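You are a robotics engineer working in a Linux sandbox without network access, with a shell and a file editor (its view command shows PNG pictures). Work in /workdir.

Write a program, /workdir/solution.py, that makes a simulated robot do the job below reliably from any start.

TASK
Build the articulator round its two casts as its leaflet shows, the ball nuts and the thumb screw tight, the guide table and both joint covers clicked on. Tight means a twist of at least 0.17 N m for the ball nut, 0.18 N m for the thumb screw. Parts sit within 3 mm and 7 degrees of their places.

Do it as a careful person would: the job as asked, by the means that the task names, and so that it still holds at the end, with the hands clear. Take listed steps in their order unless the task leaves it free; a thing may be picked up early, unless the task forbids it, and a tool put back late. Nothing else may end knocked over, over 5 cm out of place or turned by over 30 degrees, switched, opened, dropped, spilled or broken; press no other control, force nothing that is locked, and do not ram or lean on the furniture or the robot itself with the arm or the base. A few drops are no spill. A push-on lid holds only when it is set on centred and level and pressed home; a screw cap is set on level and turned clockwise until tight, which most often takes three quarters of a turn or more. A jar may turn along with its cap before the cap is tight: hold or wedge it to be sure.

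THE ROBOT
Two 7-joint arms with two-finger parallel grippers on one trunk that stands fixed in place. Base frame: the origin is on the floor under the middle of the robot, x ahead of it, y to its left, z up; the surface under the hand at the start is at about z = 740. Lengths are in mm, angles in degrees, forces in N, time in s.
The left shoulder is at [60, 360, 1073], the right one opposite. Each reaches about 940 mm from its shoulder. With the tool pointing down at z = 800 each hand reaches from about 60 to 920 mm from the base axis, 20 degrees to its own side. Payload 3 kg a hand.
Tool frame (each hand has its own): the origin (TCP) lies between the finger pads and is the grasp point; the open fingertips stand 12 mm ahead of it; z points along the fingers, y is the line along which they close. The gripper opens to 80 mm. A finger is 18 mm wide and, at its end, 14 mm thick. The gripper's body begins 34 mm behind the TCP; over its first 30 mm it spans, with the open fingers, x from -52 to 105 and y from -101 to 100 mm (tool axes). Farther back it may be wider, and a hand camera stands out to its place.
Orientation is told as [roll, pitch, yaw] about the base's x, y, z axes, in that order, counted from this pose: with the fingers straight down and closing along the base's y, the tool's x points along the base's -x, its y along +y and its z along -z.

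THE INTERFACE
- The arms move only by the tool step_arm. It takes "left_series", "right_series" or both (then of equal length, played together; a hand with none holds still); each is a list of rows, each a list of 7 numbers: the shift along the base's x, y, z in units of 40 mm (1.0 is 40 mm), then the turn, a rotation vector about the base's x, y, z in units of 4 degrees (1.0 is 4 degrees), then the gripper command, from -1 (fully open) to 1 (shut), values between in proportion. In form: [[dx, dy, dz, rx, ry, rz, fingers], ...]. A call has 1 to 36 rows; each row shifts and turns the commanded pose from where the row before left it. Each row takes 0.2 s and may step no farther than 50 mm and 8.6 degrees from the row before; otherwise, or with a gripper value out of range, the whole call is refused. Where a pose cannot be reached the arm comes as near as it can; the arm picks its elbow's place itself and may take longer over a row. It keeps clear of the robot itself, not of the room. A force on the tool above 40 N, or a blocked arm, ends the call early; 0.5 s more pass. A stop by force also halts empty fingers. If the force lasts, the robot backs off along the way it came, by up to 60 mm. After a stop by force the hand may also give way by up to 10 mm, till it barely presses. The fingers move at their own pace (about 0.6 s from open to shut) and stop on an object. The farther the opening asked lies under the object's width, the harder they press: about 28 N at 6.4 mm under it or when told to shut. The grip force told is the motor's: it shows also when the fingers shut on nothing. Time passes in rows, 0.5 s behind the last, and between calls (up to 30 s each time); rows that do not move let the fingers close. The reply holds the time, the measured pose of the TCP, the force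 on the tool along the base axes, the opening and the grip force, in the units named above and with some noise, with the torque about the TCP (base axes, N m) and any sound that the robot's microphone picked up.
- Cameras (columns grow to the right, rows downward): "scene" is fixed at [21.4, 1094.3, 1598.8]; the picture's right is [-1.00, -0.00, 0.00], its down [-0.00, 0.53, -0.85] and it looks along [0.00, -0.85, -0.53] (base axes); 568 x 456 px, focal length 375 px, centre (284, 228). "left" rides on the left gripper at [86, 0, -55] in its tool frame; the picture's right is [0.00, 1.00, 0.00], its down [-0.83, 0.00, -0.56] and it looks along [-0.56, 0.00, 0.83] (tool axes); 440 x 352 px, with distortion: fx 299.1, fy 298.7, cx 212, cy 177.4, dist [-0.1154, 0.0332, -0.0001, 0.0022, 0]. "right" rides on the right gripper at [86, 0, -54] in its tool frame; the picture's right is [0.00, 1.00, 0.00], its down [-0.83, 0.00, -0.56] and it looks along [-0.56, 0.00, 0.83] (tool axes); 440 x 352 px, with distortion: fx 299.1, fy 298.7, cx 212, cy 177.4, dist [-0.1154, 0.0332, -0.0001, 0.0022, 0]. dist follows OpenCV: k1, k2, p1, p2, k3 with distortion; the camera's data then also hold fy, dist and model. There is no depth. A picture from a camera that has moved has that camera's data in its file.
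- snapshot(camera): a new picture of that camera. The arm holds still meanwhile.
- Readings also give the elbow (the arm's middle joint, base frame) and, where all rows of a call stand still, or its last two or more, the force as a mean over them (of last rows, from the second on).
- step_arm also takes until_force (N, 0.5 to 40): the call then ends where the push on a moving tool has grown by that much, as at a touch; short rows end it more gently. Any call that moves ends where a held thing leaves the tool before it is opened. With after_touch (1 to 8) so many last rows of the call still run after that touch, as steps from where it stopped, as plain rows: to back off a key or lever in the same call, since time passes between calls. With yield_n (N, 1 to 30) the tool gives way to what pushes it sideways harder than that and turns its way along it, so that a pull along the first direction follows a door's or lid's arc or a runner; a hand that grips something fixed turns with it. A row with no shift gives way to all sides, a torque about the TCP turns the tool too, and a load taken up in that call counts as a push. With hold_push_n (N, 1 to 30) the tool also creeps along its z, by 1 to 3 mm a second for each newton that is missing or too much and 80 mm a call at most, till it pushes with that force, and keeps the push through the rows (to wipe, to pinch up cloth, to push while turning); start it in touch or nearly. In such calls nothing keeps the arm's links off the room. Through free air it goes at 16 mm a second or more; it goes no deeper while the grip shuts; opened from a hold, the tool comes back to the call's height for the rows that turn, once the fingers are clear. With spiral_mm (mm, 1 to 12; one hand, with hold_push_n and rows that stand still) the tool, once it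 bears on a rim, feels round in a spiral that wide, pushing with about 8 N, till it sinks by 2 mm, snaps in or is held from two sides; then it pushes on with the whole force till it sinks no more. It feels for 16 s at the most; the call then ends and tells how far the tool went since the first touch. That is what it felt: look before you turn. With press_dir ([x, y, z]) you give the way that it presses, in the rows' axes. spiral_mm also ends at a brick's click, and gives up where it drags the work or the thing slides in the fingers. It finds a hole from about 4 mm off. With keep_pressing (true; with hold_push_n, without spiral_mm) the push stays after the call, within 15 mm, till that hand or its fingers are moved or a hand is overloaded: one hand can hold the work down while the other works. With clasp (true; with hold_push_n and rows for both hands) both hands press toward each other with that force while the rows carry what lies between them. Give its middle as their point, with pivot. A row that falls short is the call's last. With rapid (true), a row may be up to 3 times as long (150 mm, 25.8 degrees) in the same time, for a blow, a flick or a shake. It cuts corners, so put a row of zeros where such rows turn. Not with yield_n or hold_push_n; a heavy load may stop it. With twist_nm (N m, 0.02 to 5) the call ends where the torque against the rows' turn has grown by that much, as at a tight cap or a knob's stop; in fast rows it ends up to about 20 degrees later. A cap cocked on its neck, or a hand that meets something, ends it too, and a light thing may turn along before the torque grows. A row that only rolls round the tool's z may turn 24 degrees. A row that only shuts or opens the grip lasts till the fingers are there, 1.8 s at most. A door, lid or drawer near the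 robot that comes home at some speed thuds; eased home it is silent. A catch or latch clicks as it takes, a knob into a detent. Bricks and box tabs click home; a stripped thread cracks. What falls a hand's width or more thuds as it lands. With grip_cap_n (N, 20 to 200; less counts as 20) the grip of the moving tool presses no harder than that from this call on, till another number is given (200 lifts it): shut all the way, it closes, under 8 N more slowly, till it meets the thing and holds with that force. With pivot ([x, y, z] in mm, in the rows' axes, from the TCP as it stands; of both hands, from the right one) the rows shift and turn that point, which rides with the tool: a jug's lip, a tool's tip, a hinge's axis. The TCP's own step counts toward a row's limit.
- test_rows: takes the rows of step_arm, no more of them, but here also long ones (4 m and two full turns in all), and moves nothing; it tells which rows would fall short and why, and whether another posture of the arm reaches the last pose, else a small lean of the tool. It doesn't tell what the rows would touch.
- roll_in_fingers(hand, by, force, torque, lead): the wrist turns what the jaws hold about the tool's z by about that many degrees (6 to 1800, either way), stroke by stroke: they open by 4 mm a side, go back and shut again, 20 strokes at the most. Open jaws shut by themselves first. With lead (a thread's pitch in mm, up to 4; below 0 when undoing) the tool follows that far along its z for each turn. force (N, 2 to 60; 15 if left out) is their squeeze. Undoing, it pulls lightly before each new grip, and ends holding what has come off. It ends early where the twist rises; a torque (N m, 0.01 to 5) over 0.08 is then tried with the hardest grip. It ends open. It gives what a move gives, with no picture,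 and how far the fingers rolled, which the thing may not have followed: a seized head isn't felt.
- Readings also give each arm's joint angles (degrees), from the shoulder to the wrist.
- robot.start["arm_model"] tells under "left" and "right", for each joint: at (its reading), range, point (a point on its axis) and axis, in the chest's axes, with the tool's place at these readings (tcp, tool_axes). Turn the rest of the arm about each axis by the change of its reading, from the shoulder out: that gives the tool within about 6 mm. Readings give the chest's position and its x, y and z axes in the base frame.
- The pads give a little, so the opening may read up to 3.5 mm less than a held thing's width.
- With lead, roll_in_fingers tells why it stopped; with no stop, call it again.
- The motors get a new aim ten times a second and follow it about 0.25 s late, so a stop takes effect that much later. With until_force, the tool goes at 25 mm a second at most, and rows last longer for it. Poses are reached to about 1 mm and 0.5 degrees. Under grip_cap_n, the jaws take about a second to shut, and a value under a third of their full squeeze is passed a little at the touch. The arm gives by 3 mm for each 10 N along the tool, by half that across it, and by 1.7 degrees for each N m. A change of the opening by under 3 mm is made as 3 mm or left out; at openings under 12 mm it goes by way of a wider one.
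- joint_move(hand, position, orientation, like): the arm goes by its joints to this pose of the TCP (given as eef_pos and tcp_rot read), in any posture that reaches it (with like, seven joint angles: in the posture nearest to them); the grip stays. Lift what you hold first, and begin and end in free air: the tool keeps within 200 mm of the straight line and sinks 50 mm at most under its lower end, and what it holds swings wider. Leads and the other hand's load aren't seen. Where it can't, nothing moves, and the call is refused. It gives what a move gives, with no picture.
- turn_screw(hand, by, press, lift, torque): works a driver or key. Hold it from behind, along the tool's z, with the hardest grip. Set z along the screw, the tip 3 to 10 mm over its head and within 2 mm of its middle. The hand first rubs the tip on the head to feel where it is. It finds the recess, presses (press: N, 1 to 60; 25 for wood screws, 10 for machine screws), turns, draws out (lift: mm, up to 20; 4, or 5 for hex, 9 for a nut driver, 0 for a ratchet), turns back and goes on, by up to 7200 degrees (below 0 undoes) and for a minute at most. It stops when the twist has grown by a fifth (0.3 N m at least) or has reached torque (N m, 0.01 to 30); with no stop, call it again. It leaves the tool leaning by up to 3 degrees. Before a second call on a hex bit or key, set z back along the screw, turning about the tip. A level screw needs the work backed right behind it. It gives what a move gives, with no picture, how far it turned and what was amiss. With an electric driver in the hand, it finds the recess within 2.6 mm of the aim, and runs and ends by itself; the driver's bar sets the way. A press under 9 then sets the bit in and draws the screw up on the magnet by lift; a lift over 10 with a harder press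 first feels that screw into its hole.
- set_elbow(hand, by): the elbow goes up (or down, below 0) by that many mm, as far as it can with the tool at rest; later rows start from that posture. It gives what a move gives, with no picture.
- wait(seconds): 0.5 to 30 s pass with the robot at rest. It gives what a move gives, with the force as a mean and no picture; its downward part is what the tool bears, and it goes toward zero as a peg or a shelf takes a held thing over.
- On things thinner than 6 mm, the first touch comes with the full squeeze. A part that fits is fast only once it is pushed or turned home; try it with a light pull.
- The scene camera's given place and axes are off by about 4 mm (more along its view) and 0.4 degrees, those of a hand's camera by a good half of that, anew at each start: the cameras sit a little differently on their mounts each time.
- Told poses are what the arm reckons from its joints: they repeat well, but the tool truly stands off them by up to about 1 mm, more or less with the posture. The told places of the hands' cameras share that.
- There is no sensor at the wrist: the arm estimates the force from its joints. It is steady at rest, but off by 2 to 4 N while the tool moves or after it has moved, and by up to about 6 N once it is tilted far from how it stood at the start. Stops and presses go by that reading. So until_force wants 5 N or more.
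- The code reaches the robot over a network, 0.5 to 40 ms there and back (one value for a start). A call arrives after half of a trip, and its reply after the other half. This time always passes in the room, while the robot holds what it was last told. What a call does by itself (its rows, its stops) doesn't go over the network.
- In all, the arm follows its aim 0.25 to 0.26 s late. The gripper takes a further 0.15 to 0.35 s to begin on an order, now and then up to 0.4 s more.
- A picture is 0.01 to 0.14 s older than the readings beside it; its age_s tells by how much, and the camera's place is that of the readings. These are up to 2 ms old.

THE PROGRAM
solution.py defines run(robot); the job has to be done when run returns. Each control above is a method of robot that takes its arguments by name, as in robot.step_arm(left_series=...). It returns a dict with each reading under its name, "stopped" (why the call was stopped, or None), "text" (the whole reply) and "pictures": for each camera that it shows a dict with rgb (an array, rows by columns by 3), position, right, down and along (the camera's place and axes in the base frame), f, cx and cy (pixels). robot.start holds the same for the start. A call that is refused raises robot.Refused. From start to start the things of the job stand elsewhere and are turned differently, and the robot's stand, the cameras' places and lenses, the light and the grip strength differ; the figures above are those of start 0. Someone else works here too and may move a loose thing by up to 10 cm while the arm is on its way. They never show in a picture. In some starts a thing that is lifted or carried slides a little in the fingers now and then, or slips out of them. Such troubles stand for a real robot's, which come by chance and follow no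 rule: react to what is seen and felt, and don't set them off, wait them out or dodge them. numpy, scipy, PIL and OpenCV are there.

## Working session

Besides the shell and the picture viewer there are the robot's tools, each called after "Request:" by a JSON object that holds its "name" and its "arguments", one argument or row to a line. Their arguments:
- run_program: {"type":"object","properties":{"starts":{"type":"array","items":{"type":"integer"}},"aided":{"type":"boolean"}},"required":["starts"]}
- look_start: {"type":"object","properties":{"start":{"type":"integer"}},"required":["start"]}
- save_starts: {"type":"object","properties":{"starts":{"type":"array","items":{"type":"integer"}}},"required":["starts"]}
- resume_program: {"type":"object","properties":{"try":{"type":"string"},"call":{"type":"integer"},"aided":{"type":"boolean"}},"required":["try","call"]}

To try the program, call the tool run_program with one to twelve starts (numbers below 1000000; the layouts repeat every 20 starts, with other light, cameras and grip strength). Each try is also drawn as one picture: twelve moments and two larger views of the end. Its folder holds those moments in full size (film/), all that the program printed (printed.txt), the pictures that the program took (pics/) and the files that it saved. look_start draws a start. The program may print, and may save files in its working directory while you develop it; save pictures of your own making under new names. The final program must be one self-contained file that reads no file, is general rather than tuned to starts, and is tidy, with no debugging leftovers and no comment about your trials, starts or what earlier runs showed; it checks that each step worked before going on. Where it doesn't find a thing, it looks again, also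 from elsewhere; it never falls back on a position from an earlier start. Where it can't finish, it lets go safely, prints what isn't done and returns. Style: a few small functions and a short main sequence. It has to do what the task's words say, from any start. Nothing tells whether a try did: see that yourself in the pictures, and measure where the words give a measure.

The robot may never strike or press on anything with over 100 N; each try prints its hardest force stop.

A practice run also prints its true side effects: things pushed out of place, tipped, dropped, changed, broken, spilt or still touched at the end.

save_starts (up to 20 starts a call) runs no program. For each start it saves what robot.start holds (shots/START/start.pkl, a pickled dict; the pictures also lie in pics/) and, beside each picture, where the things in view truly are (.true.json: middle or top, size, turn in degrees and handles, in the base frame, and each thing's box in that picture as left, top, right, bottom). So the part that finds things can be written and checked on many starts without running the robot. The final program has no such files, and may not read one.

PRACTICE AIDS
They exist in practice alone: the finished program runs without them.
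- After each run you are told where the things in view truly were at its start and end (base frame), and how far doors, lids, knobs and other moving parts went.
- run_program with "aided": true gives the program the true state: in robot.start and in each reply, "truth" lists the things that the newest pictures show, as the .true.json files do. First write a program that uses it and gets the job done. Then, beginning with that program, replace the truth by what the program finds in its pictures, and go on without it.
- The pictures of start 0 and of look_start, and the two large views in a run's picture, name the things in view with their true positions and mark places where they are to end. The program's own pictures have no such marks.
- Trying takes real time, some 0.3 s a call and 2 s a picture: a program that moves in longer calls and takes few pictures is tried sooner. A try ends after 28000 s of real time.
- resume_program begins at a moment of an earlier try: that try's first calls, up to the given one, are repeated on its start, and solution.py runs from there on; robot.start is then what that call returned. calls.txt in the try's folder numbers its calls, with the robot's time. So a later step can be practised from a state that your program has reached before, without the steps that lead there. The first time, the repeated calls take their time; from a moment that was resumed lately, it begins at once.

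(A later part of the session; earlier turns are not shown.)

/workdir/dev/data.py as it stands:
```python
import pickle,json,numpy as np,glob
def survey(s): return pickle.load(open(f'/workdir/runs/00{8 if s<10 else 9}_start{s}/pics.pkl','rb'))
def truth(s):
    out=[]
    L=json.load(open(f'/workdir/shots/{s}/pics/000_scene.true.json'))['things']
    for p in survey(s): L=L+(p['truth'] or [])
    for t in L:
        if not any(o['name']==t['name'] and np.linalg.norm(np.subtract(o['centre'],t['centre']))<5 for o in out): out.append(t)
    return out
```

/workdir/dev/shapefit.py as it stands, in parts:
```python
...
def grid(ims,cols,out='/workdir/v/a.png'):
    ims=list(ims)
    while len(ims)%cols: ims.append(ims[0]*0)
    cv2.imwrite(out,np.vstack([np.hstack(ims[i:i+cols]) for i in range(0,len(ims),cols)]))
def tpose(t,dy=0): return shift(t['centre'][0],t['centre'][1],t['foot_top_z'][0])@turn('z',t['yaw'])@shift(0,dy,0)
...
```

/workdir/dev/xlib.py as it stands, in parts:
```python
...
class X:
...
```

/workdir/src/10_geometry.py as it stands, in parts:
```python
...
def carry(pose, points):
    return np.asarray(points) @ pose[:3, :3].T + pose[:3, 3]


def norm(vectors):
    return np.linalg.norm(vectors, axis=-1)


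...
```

View /workdir/v/mosaic.png

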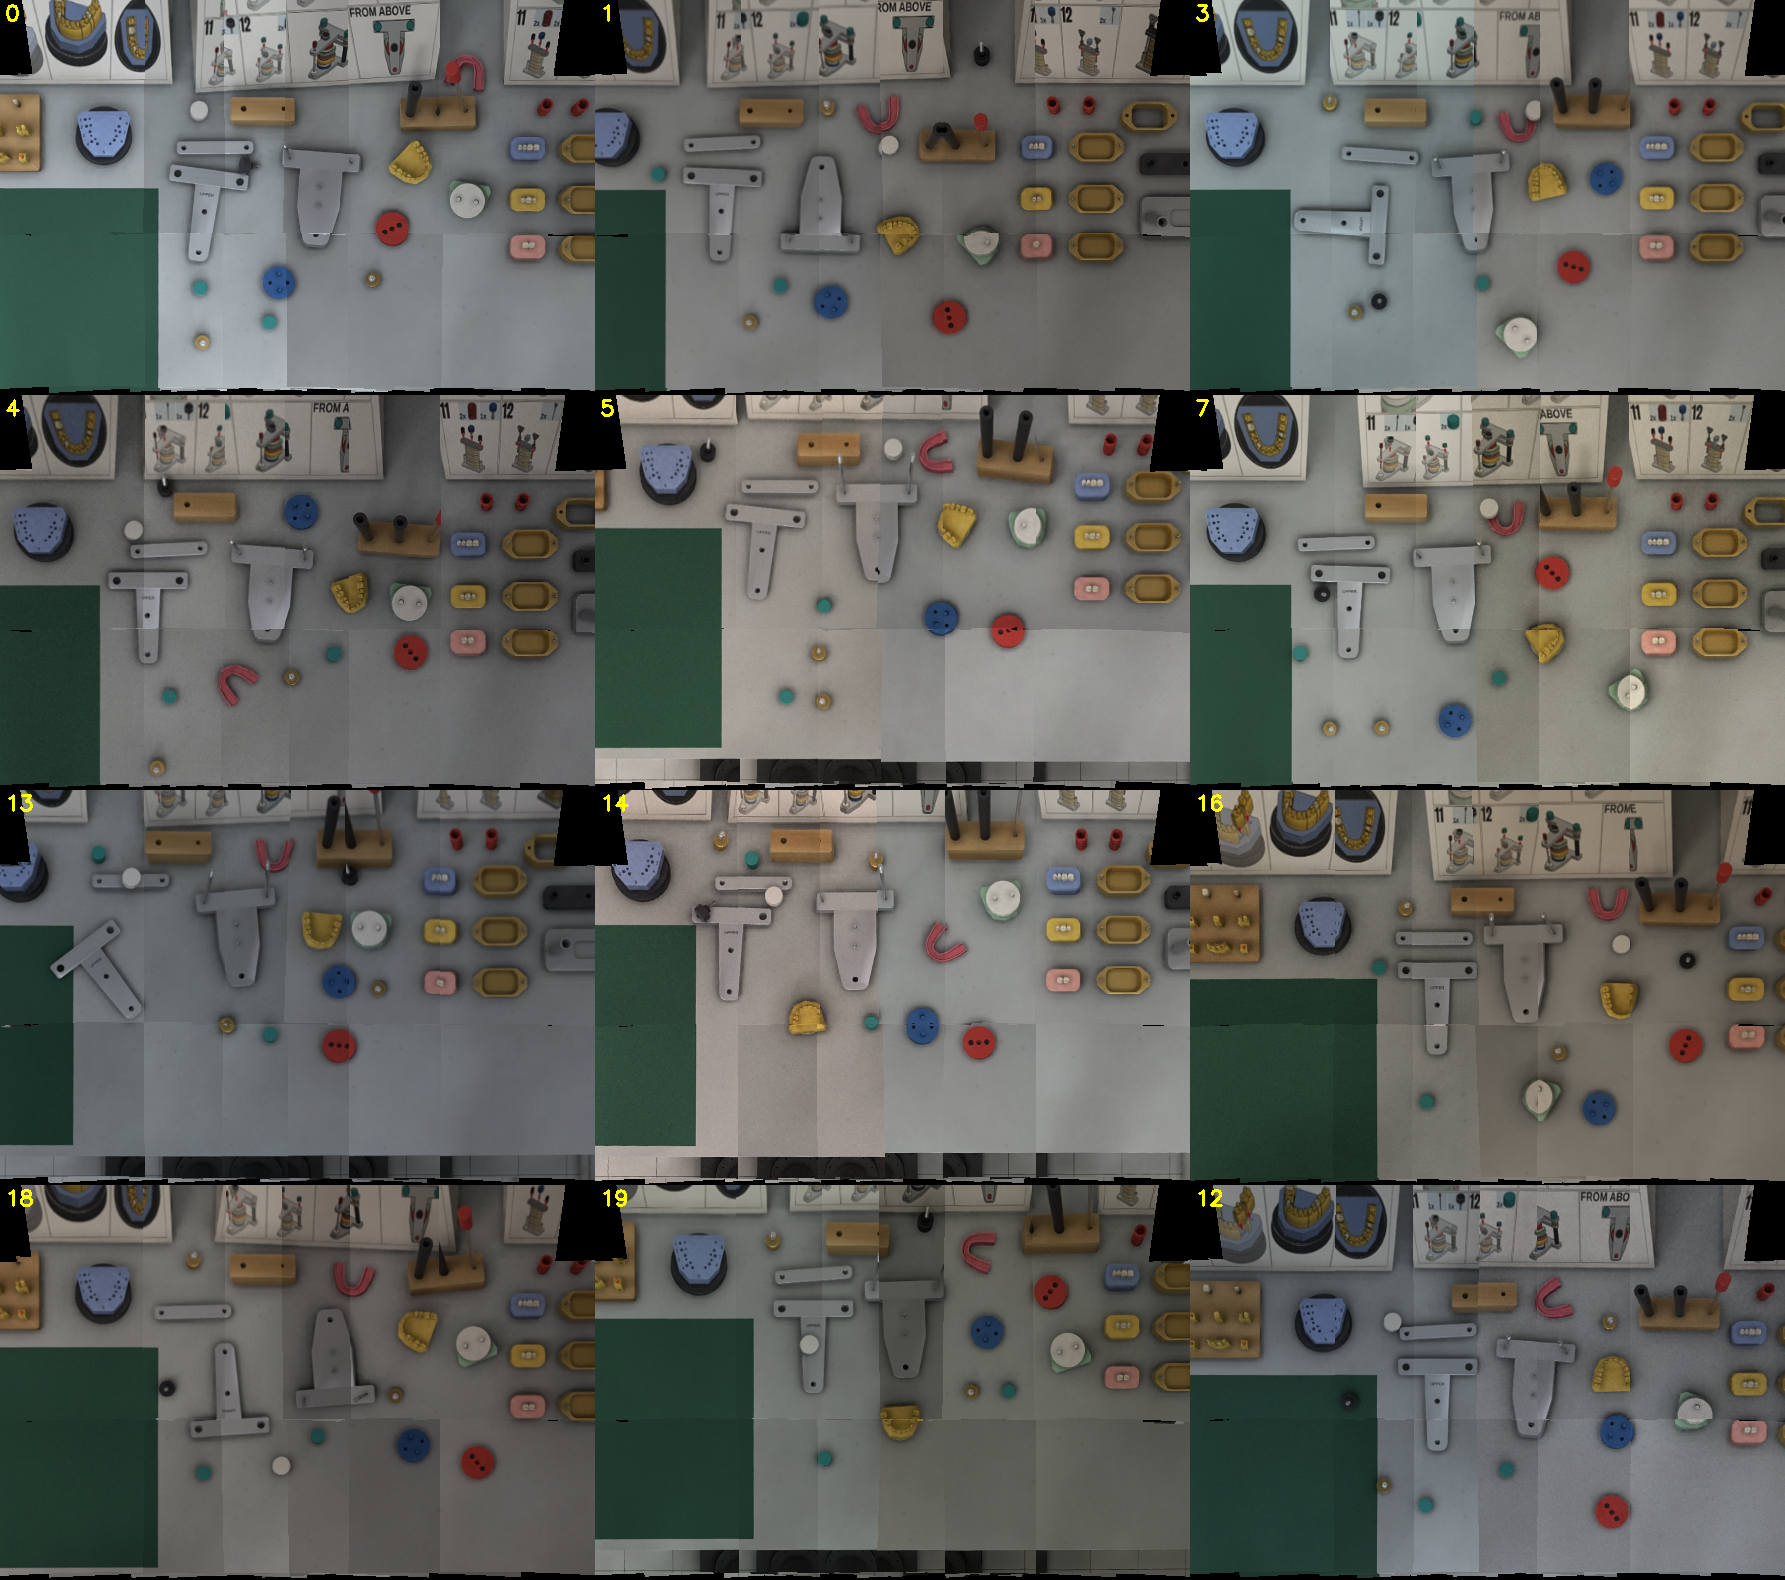

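View /workdir/v/b.png

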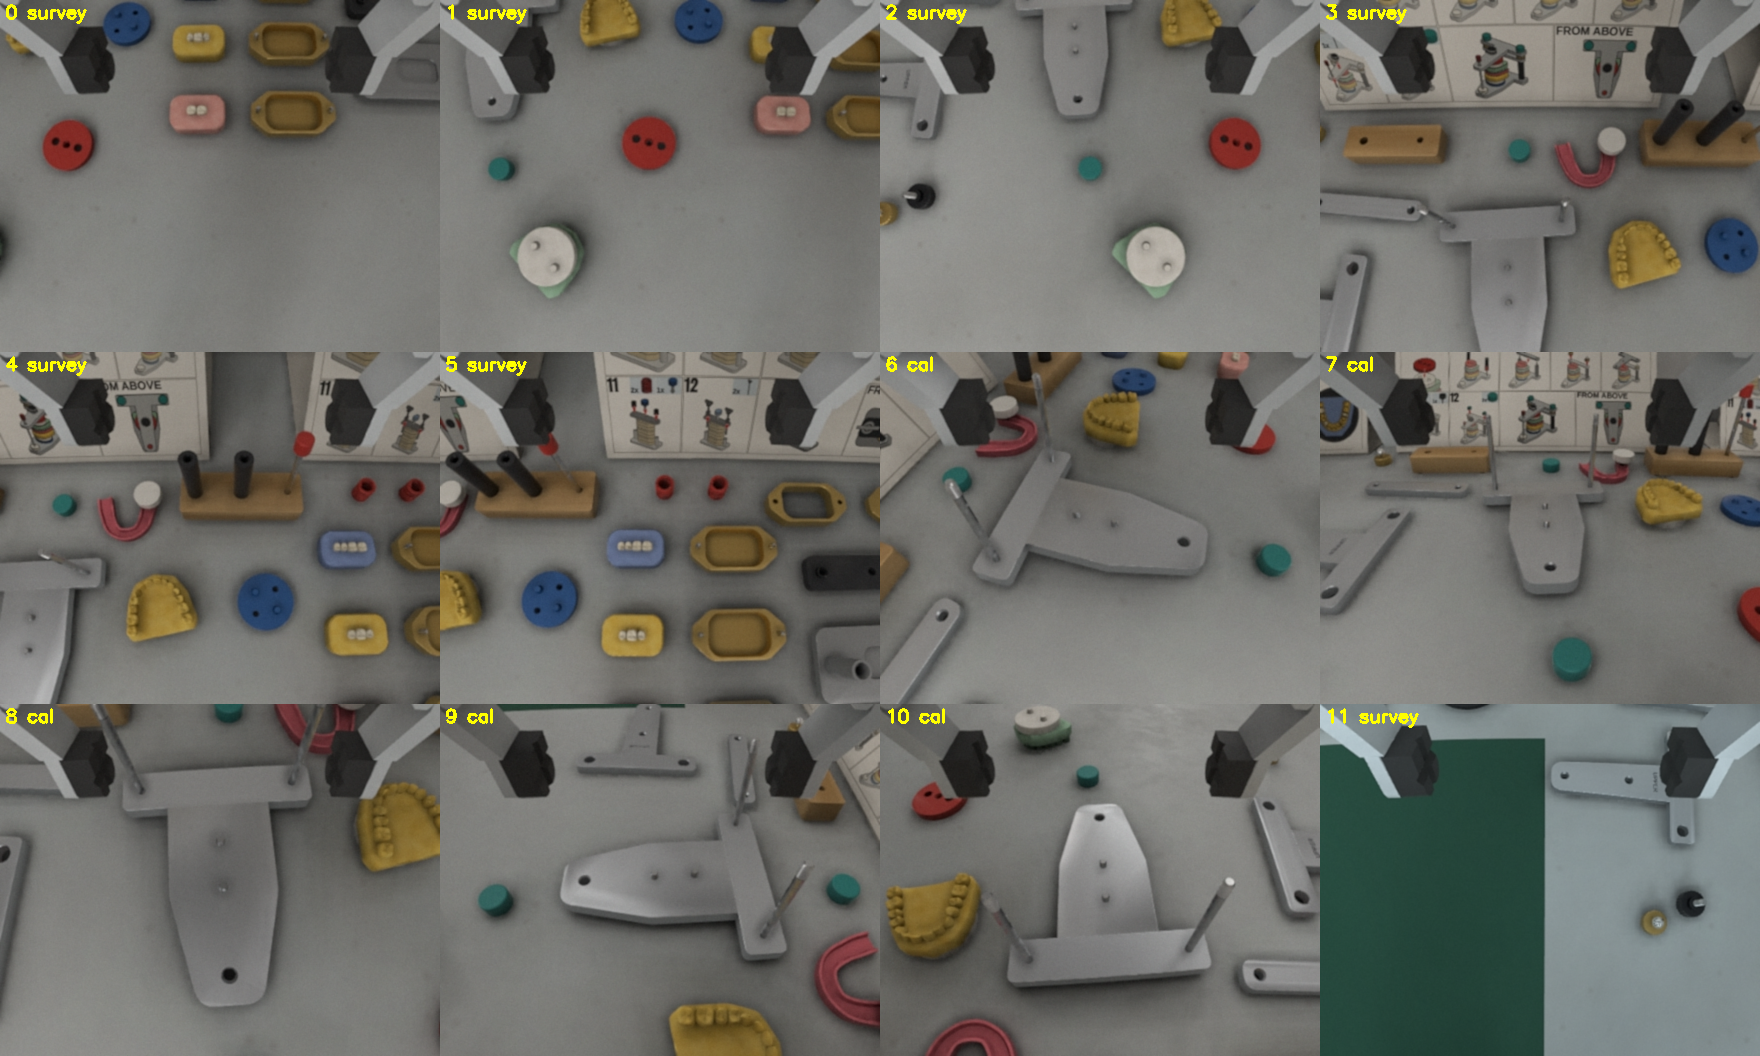

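```bash
cd /workdir && cat > /tmp/body.py <<'E'
def run(robot):
    x=X(robot); h='right'
    def show(tag,r): print(tag,r['time'],r[h+'_eef_pos'],r[h+'_tcp_rot'],r[h+'_ft_force'],r[h+'_torque'],r['stopped'])
    show('start',robot.start)
    Z=[0,0,0,0,0,0,-1]
    r=robot.step_arm(right_series=[[0,1,-.5,0,0,2,-1]]*5); show('fast',r); print(r['text'])
    for i in range(3): show('zero',robot.step_arm(right_series=[Z]))
    show('wait',robot.wait(seconds=1))
    for i in range(4):
        show('back',robot.step_arm(right_series=[[0,-1,.5,0,0,-2,-1]]*5))
        show('forth',robot.step_arm(right_series=[[0,1,-.5,0,0,2,-1]]*5))
    show('wait',robot.wait(seconds=.5))
    show('wait',robot.wait(seconds=.5))
    show('back+2',robot.step_arm(right_series=[[0,-1,.5,0,0,-2,-1]]*5+[Z]*2))
    show('wait',robot.wait(seconds=.5))
    for d in (.2,.2,.2,-.2,-.2,-.2,1,-1):
        show(f'small {d}',robot.step_arm(right_series=[[d/40,0,0,0,0,0,-1]]))
    for d in (.2,.2,.2,-.2,-.2,-.2,1,-1):
        show(f'small {d}',robot.step_arm(right_series=[[0,d/40,0,0,0,0,-1]]))
    for rows in ([[5,5,-4,0,0,0,-1]],[[8,10,-5,0,0,0,-1]],[[0,0,0,0,0,-40,-1]],[[0,0,0,0,0,50,-1],[0,3,0,0,0,0,-1],[0,0,0,0,0,10,-1]],[[0,9,0,0,0,0,-1]]):
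        t=time.time(); r=robot.test_rows(right_series=rows); print(rows,r,time.time()-t)
    show('wait',robot.wait(seconds=.5))
    r=robot.step_arm(right_series=[[0,0,0,0,0,5.9,-1]]*7); show('roll',r)
    show('wait',robot.wait(seconds=.5))
    r=robot.step_arm(right_series=[[0,2,0,0,0,-5.9,-1]]*2+[[0,0,0,0,0,-5.9,-1]]*5,rapid=True); show('rapid',r)
    show('wait',robot.wait(seconds=.5))
    r=robot.joint_move(hand=h,position=[500,-300,950],orientation=[0,0,180]); show('jm',r);print(r['text'])
    show('wait',robot.wait(seconds=.5))
E
cat dev/xlib.py /tmp/body.py > solution.py
python - <<'E'
import sys;sys.path.insert(0,'/workdir/dev')
from shapefit import *
for s in range(20):
    T={t['name']:t for t in truth(s)}
    F=tpose(T['lower articulator frame'],7.5)
    pts=carry(F,[(0,0,0),(0,-72,0),(55,60,0),(-55,60,0)])[:,:2]
    far={n[:12]:int(min(norm(np.array(t['centre'][:2])-(60,k*360)) for k in (1,-1))) for n,t in T.items() if 'leaf' not in n}
    print(s,'L',norm(pts-(60,360)).round(),'R',norm(pts-(60,-360)).round(),{k:v for k,v in far.items() if v>760})
E
```

```text
0 L [724. 670. 806. 740.] R [573. 510. 606. 652.] {}
1 L [609. 672. 530. 592.] R [634. 691. 627. 553.] {'ball nut': 767, 'thumb screw': 777}
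2 L [683. 628. 764. 700.] R [599. 537. 629. 678.] {}
3 L [679. 629. 760. 689.] R [593. 529. 629. 671.] {}
4 L [670. 612. 751. 694.] R [611. 553. 635. 692.] {}
5 L [769. 712. 850. 790.] R [696. 630. 733. 773.] {'wax bite rec': 791, 'incisal guid': 812, 'thumb screw': 785, 'screw rack': 845}
6 L [697. 643. 778. 712.] R [580. 518. 612. 660.] {}
7 L [662. 608. 743. 679.] R [618. 557. 649. 698.] {}
8 L [631. 573. 712. 656.] R [643. 585. 665. 723.] {}
9 L [769. 730. 849. 763.] R [547. 476. 602. 617.] {}
10 L [697. 644. 778. 710.] R [621. 556. 656. 699.] {}
11 L [692. 646. 773. 696.] R [588. 521. 630. 664.] {}
12 L [747. 695. 828. 759.] R [551. 486. 589. 628.] {}
13 L [714. 656. 795. 736.] R [719. 655. 753. 797.] {'wax bite rec': 819, 'incisal pin': 770, 'screw rack': 809, 'pillar rack': 778}
14 L [731. 671. 811. 756.] R [697. 634. 728. 776.] {'incisal pin': 779, 'ball nut': 803}
15 L [760. 707. 842. 775.] R [638. 571. 678. 714.] {'joint cover': 781, 'screw rack': 787}
16 L [764. 715. 846. 773.] R [589. 521. 632. 664.] {}
17 L [762. 727. 840. 750.] R [616. 544. 675. 681.] {'incisal guid': 761, 'screw rack': 787}
18 L [765. 816. 684. 768.] R [596. 666. 558. 525.] {'screw rack': 787}
19 L [788. 734. 869. 803.] R [669. 601. 711. 744.] {'articulator ': 781, 'wax bite rec': 768, 'incisal pin': 786, 'thumb screw': 834}
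```

Request:
{"name": "run_program", "arguments": {
  "starts": [2],
  "aided": true
}}

```text
start 2: the program ran to its end; ended at 50 s after 45 calls; force stops 0; side effects: none; picture: runs/010_start2/film.png
truly, at the start (base frame, mm): lower articulator frame middle [579.0, -75.0, 791.0], turned -91.0 degrees; articulator pillar middle [717.0, -224.0, 799.0], turned -105.0 degrees; articulator pillar middle [704.0, -272.0, 799.0], turned -105.0 degrees; articulator crossbar middle [641.0, 124.0, 745.0], turned -91.0 degrees; lower mounting plate middle [391.0, -161.0, 747.0], turned 122.0 degrees; mounted lower cast middle [320.0, -299.0, 757.0], turned 149.0 degrees; wax bite record middle [714.0, -139.0, 744.0], turned 76.0 degrees; mounted upper cast middle [587.0, -199.0, 759.0], turned -93.0 degrees; upper mounting plate middle [445.0, -267.0, 745.0], turned 30.0 degrees; upper articulator frame middle [531.0, 102.0, 745.0], turned -92.0 degrees; incisal pin middle [691.0, -319.0, 804.0], turned -105.0 degrees; ball nut middle [410.0, -44.0, 752.0], turned -25.0 degrees; ball nut middle [386.0, 88.0, 752.0], turned 131.0 degrees; incisal guide table middle [440.0, -107.0, 749.0], turned 36.0 degrees; thumb screw middle [419.0, 150.0, 758.0], turned -179.0 degrees; joint cover middle [703.0, 141.0, 747.0], turned 167.0 degrees
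truly, at the end (base frame, mm): lower articulator frame middle [579.0, -75.0, 791.0], turned -91.0 degrees; articulator pillar middle [717.0, -224.0, 799.0], turned -105.0 degrees; articulator crossbar middle [641.0, 124.0, 745.0], turned -91.0 degrees; lower mounting plate middle [391.0, -161.0, 747.0], turned 122.0 degrees; mounted lower cast middle [320.0, -299.0, 757.0], turned 149.0 degrees; wax bite record middle [714.0, -139.0, 744.0], turned 76.0 degrees; mounted upper cast middle [587.0, -199.0, 759.0], turned -93.0 degrees; upper mounting plate middle [445.0, -267.0, 745.0], turned 30.0 degrees; upper articulator frame middle [531.0, 102.0, 745.0], turned -92.0 degrees; ball nut middle [410.0, -44.0, 752.0], turned -25.0 degrees; ball nut middle [386.0, 88.0, 752.0], turned 131.0 degrees; incisal guide table middle [440.0, -107.0, 749.0], turned 36.0 degrees; thumb screw middle [419.0, 150.0, 758.0], turned -179.0 degrees; joint cover middle [703.0, 141.0, 747.0], turned 167.0 degrees; joint cover middle [465.0, -56.0, 747.0], turned -93.0 degrees; bridge mould middle [495.0, -450.0, 753.0], turned -90.0 degrees
ng plate', 'centre': [445.0, -267.0, 745.0], 'size': [58.0, 58.0, 9.0], 'yaw': 30.0, 'tilt': 0, 'foot_top_z': [740.0, 749.0]}, {'name': 'upper articulator frame', 'centre': [531.0, 102.0, 745.0], 'size': [138.0, 161.0, 10.0], 'yaw': -92.0, 'tilt': 0, 'foot_top_z': [740.0, 750.0]}, {'name': 'incisal pin', 'centre': [691.0, -319.0, 804.0], 'size': [15.0, 15.0, 120.0], 'yaw': -105.0, 'tilt': 1, 'foot_top_z': [744.0, 864.0]}, {'name': 'ball nut', 'centre': [410.0, -44.0, 752.0], 'size': [25.0, 25.0, 24.0], 'yaw': -25.0, 'tilt': 0, 'foot_top_z': [740.0, 764.0]}, {'name': 'ball nut', 'centre': [386.0, 88.0, 752.0], 'size': [25.0, 25.0, 24.0], 'yaw': 131.0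, 'tilt': 0, 'foot_top_z': [740.0, 764.0]}, {'name': 'incisal guide table', 'centre': [440.0, -107.0, 749.0], 'size': [30.0, 30.0, 19.0], 'yaw': 36.0, 'tilt': 0, 'foot_top_z': [740.0, 759.0]}, {'name': 'thumb screw', 'centre': [419.0, 150.0, 758.0], 'size': [28.0, 28.0, 36.0], 'yaw': -179.0, 'tilt': 180, 'foot_top_z': [740.0, 776.0]}, {'name': 'joint cover', 'centre': [703.0, 141.0, 747.0], 'size': [25.0, 25.0, 14.0], 'yaw': 167.0, 'tilt': 0, 'foot_top_z': [740.0, 754.0]}], 'pictures': {}} 0.21305584907531738
wait 38.0 [631.8, -272.8, 982.4] [-0.1, 0.2, 0.2] [-0.3, 1.1, 1.9] [-0.05, -0.04, -0.08] None
roll 40.0 [631.7, -272.9, 982.2] [-0.2, 0.0, 165.4] [-1.2, 0.5, 2.9] [0.04, -0.04, -0.14] None
wait 41.0 [631.6, -272.7, 982.5] [-0.2, 0.0, 165.1] [-0.2, 0.6, 3.2] [0.1, 0.03, -0.18] None
rapid 43.0 [631.6, -113.4, 982.8] [0.0, -0.3, -0.3] [0.9, -1.3, 2.8] [0.27, 0.17, 0.0] None
wait 44.1 [631.6, -113.3, 982.7] [0.0, -0.3, 0.3] [0.8, -0.9, 2.3] [0.1, 0.18, -0.08] None
jm 49.1 [500.3, -299.8, 949.7] [0.0, 0.1, -179.9] [-0.4, 0.2, 0.3] [0.11, 0.02, -0.05] None
time: 49.1
left_eef_pos: [528.4, 240.3, 1076.2]
left_tcp_rot: [0.0, 0.0, 0.0]
left_ft_force: [-0.7, -0.8, -1.3]
left_torque: [0.12, -0.32, -0.11]
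left_grip_width: 80.0
left_gripper_force: 0.1
left_joint angles: [8.1, -11.2, 5.9, 130.4, 1.3, 60.8, 13.3]
left_elbow: [78.1, 349.0, 1399.1]
right_eef_pos: [500.3, -299.8, 949.7]
right_tcp_rot: [0.0, 0.1, -179.9]
right_ft_force: [-0.4, 0.2, 0.3]
right_torque: [0.11, 0.02, -0.05]
right_grip_width: 80.0
right_gripper_force: 0.2
right_joint angles: [37.0, -7.7, -29.6, 146.5, -5.8, 40.3, -168.0]
right_elbow: [106.8, -375.0, 1396.1]
chest position: [-0.1, 0.0, 1072.9]
chest axes: [[1.0, 0.0, 0.0], [0.0, 1.0, 0.0], [0.0, 0.0, 1.0]]
wait 50.1 [500.4, -299.8, 949.7] [0.0, 0.1, 180.0] [-0.4, 0.1, 0.3] [0.09, 0.01, -0.03] None
```

```bash
cd /workdir && sed -e "s/'truth': \[.*\], 'pictures'/ /" runs/010_start2/printed.txt | grep -v '^left\|^chest' | cut -c1-700
```

```text
start 0.0 [631.7, -273.4, 982.3] [0.0, 0.0, -0.1] [0.0, 0.0, 0.0] [0.0, 0.0, 0.0] None
fast 2.4 [632.2, -74.1, 882.7] [0.2, -0.1, 40.0] [-1.2, -1.0, 2.1] [0.29, -0.08, -0.07] None
time: 2.4
right_eef_pos: [632.2, -74.1, 882.7]
right_tcp_rot: [0.2, -0.1, 40.0]
right_ft_force: [-1.2, -1.0, 2.1]
right_torque: [0.29, -0.08, -0.07]
right_grip_width: 80.0
right_gripper_force: 0.1
right_joint angles: [13.8, 29.8, 13.7, 107.0, -9.4, 44.2, -7.5]
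right_elbow: [274.9, -287.1, 1307.0]
right joints allow a turn about the tool's z of: [160.0, -230.0]
zero 3.8 [631.7, -72.7, 882.5] [0.2, -0.1, 40.0] [-1.4, -1.8, 0.9] [0.37, -0.27, -0.09] None
zero 4.5 [631.7, -72.9, 882.4] [0.2, -0.1, 40.0] [-1.4, -2.0, 0.8] [0.37, -0.28, -0.09] None
zero 5.2 [631.7, -72.9, 882.4] [0.2, -0.1, 40.0] [-1.5, -2.0, 0.8] [0.4, -0.29, -0.08] None
wait 6.8 [631.7, -72.9, 882.4] [0.2, -0.1, 40.0] [-1.4, -2.0, 0.8] [0.37, -0.28, -0.08] None
back 8.3 [632.0, -273.5, 983.1] [0.2, -0.2, -0.4] [-1.0, 0.3, 0.7] [0.12, -0.1, -0.14] None
forth 9.8 [632.0, -73.3, 882.4] [0.0, 0.3, 40.3] [-0.6, -0.9, 1.2] [0.27, -0.08, -0.16] None
back 11.3 [631.7, -274.0, 982.4] [0.4, 0.1, -0.3] [-0.3, 0.8, 0.7] [0.15, 0.06, -0.14] None
forth 12.8 [631.2, -72.7, 883.1] [-0.1, 0.1, 40.1] [-1.5, -2.5, 0.6] [0.4, -0.1, -0.12] None
back 14.3 [631.9, -273.5, 983.0] [0.1, -0.2, -0.4] [-1.0, -2.1, 1.6] [0.42, -0.04, -0.01] None
forth 15.8 [631.7, -72.6, 883.1] [-0.2, 0.0, 40.0] [0.3, -1.0, 1.1] [0.04, -0.08, -0.11] None
back 17.4 [631.3, -274.0, 982.6] [0.0, 0.0, 0.1] [-1.1, -2.7, 0.8] [0.52, -0.04, 0.02] None
forth 19.8 [631.6, -73.4, 883.1] [0.0, 0.0, 40.0] [-0.6, -1.4, 1.8] [0.19, -0.19, -0.05] None
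wait 20.8 [631.6, -73.4, 883.1] [0.0, 0.0, 40.0] [-0.6, -1.5, 1.7] [0.2, -0.2, -0.05] None
wait 21.8 [631.5, -73.4, 883.1] [0.0, 0.0, 40.0] [-0.5, -1.4, 1.7] [0.2, -0.17, -0.06] None
back+2 23.9 [631.1, -274.0, 982.9] [-0.1, 0.2, 0.1] [-1.8, -0.1, 1.5] [0.19, -0.36, -0.08] None
wait 24.9 [631.4, -274.1, 982.7] [-0.1, 0.2, 0.2] [-1.1, 0.1, 0.6] [0.17, -0.21, 0.03] None
small 0.2 25.6 [631.4, -274.1, 982.7] [-0.1, 0.2, 0.2] [-1.1, 0.1, 0.5] [0.17, -0.21, 0.03] None
small 0.2 26.3 [631.4, -274.1, 982.7] [-0.1, 0.2, 0.2] [-1.1, 0.1, 0.6] [0.18, -0.21, 0.04] None
small 0.2 27.8 [632.4, -274.0, 982.7] [-0.1, 0.2, 0.2] [-0.5, -0.7, 1.7] [0.27, -0.17, 0.07] None
small -0.2 28.5 [631.7, -273.4, 982.7] [-0.1, 0.2, 0.2] [0.3, -1.6, 1.7] [0.38, -0.07, 0.05] None
small -0.2 29.2 [631.8, -273.4, 982.7] [-0.1, 0.2, 0.2] [0.3, -1.5, 1.7] [0.37, -0.07, 0.03] None
small -0.2 29.9 [631.8, -273.5, 982.6] [-0.1, 0.2, 0.2] [0.3, -1.6, 1.7] [0.38, -0.06, 0.04] None
small 1 30.6 [633.1, -273.5, 983.1] [-0.1, 0.2, 0.2] [1.2, -1.5, 0.2] [0.41, -0.06, 0.1] None
small -1 31.3 [631.7, -273.5, 982.9] [-0.1, 0.2, 0.2] [1.4, 0.2, 0.8] [0.13, 0.0, 0.11] None
small 0.2 32.0 [631.7, -273.5, 982.9] [-0.1, 0.2, 0.2] [1.3, 0.4, 0.8] [0.12, -0.01, 0.09] None
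small 0.2 32.7 [631.7, -273.5, 982.9] [-0.1, 0.2, 0.2] [1.3, 0.3, 0.9] [0.11, 0.02, 0.09] None
small 0.2 33.4 [632.3, -272.8, 982.7] [-0.1, 0.2, 0.1] [0.1, 0.6, 0.7] [0.1, -0.06, -0.02] None
small -0.2 34.1 [632.3, -272.8, 982.6] [-0.1, 0.2, 0.2] [0.2, 0.6, 0.6] [0.1, -0.05, -0.04] None
small -0.2 34.8 [631.8, -273.2, 982.6] [-0.1, 0.1, 0.1] [-0.2, 0.8, 1.8] [-0.03, -0.05, -0.06] None
small -0.2 35.5 [631.8, -272.8, 982.4] [-0.1, 0.2, 0.2] [-0.3, 1.1, 1.9] [-0.06, -0.05, -0.08] None
small 1 36.2 [631.8, -272.8, 982.4] [-0.1, 0.2, 0.2] [-0.3, 1.2, 1.9] [-0.06, -0.05, -0.07] None
small -1 36.9 [631.8, -272.8, 982.4] [-0.1, 0.2, 0.2] [-0.3, 1.1, 1.9] [-0.06, -0.04, -0.08] None
[[5, 5, -4, 0, 0, 0, -1]] {'stopped': None, 'text': 'right hand would fall short: row 1 (row 1: the arm is stretched; short by 21.0 mm and 0.0 degrees; no clear posture reaches the last pose from here; it does with the tool turned by [21.0, -21.0, 0.0] degrees about the base axes)', 'right hand would fall short': 'row 1 (row 1: the arm is stretched; short by 21.0 mm and 0.0 degrees; no clear posture reaches the last pose from here; it does with the tool turned by [21.0, -21.0, 0.0] degrees about the base axes)',  : {}} 0.20311713218688965
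[[8, 10, -5, 0, 0, 0, -1]] {'stopped': None, 'text': 'right hand would fall short: row 1 (row 1: the arm is stretched; short by 249.0 mm and 0.0 degrees; no clear posture reaches the last pose from here)', 'right hand would fall short': 'row 1 (row 1: the arm is stretched; short by 249.0 mm and 0.0 degrees; no clear posture reaches the last pose from here)',  : {}} 0.21657752990722656
[[0, 0, 0, 0, 0, -40, -1]] {'stopped': None, 'text': 'right hand would fall short: row 1 (row 1: joint 7 at its end (1 is at the shoulder); short by 0.0 mm and 5.0 degrees; another posture of the arm reaches the last pose)', 'right hand would fall short': 'row 1 (row 1: joint 7 at its end (1 is at the shoulder); short by 0.0 mm and 5.0 degrees; another posture of the arm reaches the last pose)',  : {}} 0.3552689552307129
[[0, 0, 0, 0, 0, 50, -1], [0, 3, 0, 0, 0, 0, -1], [0, 0, 0, 0, 0, 10, -1]] {'stopped': None, 'text': 'every row is in reach', 'every row is in reach': '',  : {}} 0.07422089576721191
[[0, 9, 0, 0, 0, 0, -1]] {'stopped': None, 'text': 'every row is in reach', 'every row is in reach': '',  : {}} 0.21305584907531738
wait 38.0 [631.8, -272.8, 982.4] [-0.1, 0.2, 0.2] [-0.3, 1.1, 1.9] [-0.05, -0.04, -0.08] None
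roll 40.0 [631.7, -272.9, 982.2] [-0.2, 0.0, 165.4] [-1.2, 0.5, 2.9] [0.04, -0.04, -0.14] None
wait 41.0 [631.6, -272.7, 982.5] [-0.2, 0.0, 165.1] [-0.2, 0.6, 3.2] [0.1, 0.03, -0.18] None
rapid 43.0 [631.6, -113.4, 982.8] [0.0, -0.3, -0.3] [0.9, -1.3, 2.8] [0.27, 0.17, 0.0] None
wait 44.1 [631.6, -113.3, 982.7] [0.0, -0.3, 0.3] [0.8, -0.9, 2.3] [0.1, 0.18, -0.08] None
jm 49.1 [500.3, -299.8, 949.7] [0.0, 0.1, -179.9] [-0.4, 0.2, 0.3] [0.11, 0.02, -0.05] None
time: 49.1
right_eef_pos: [500.3, -299.8, 949.7]
right_tcp_rot: [0.0, 0.1, -179.9]
right_ft_force: [-0.4, 0.2, 0.3]
right_torque: [0.11, 0.02, -0.05]
right_grip_width: 80.0
right_gripper_force: 0.2
right_joint angles: [37.0, -7.7, -29.6, 146.5, -5.8, 40.3, -168.0]
right_elbow: [106.8, -375.0, 1396.1]
wait 50.1 [500.4, -299.8, 949.7] [0.0, 0.1, 180.0] [-0.4, 0.1, 0.3] [0.09, 0.01, -0.03] None
```

```bash
cd /workdir
python - <<'E'
import sys;sys.path.insert(0,'/workdir/dev')
from shapefit import *
ims=[]
for s,h in ((3,'right'),(8,'left'),(13,'right')):
    P=[p['rgb'] for p in survey(s) if p['hand']==h]
    for im in (P[0],np.mean(P,0)):
        im=np.hstack([im[240:,:130],im[240:,300:]])[...,::-1]
        im=(255*(im/255.)**.7).astype(np.uint8)
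        ims.append(cv2.resize(im,None,fx=3.3,fy=3.3,interpolation=cv2.INTER_CUBIC))
grid(ims,2)
E
```

```text
(no output)
```

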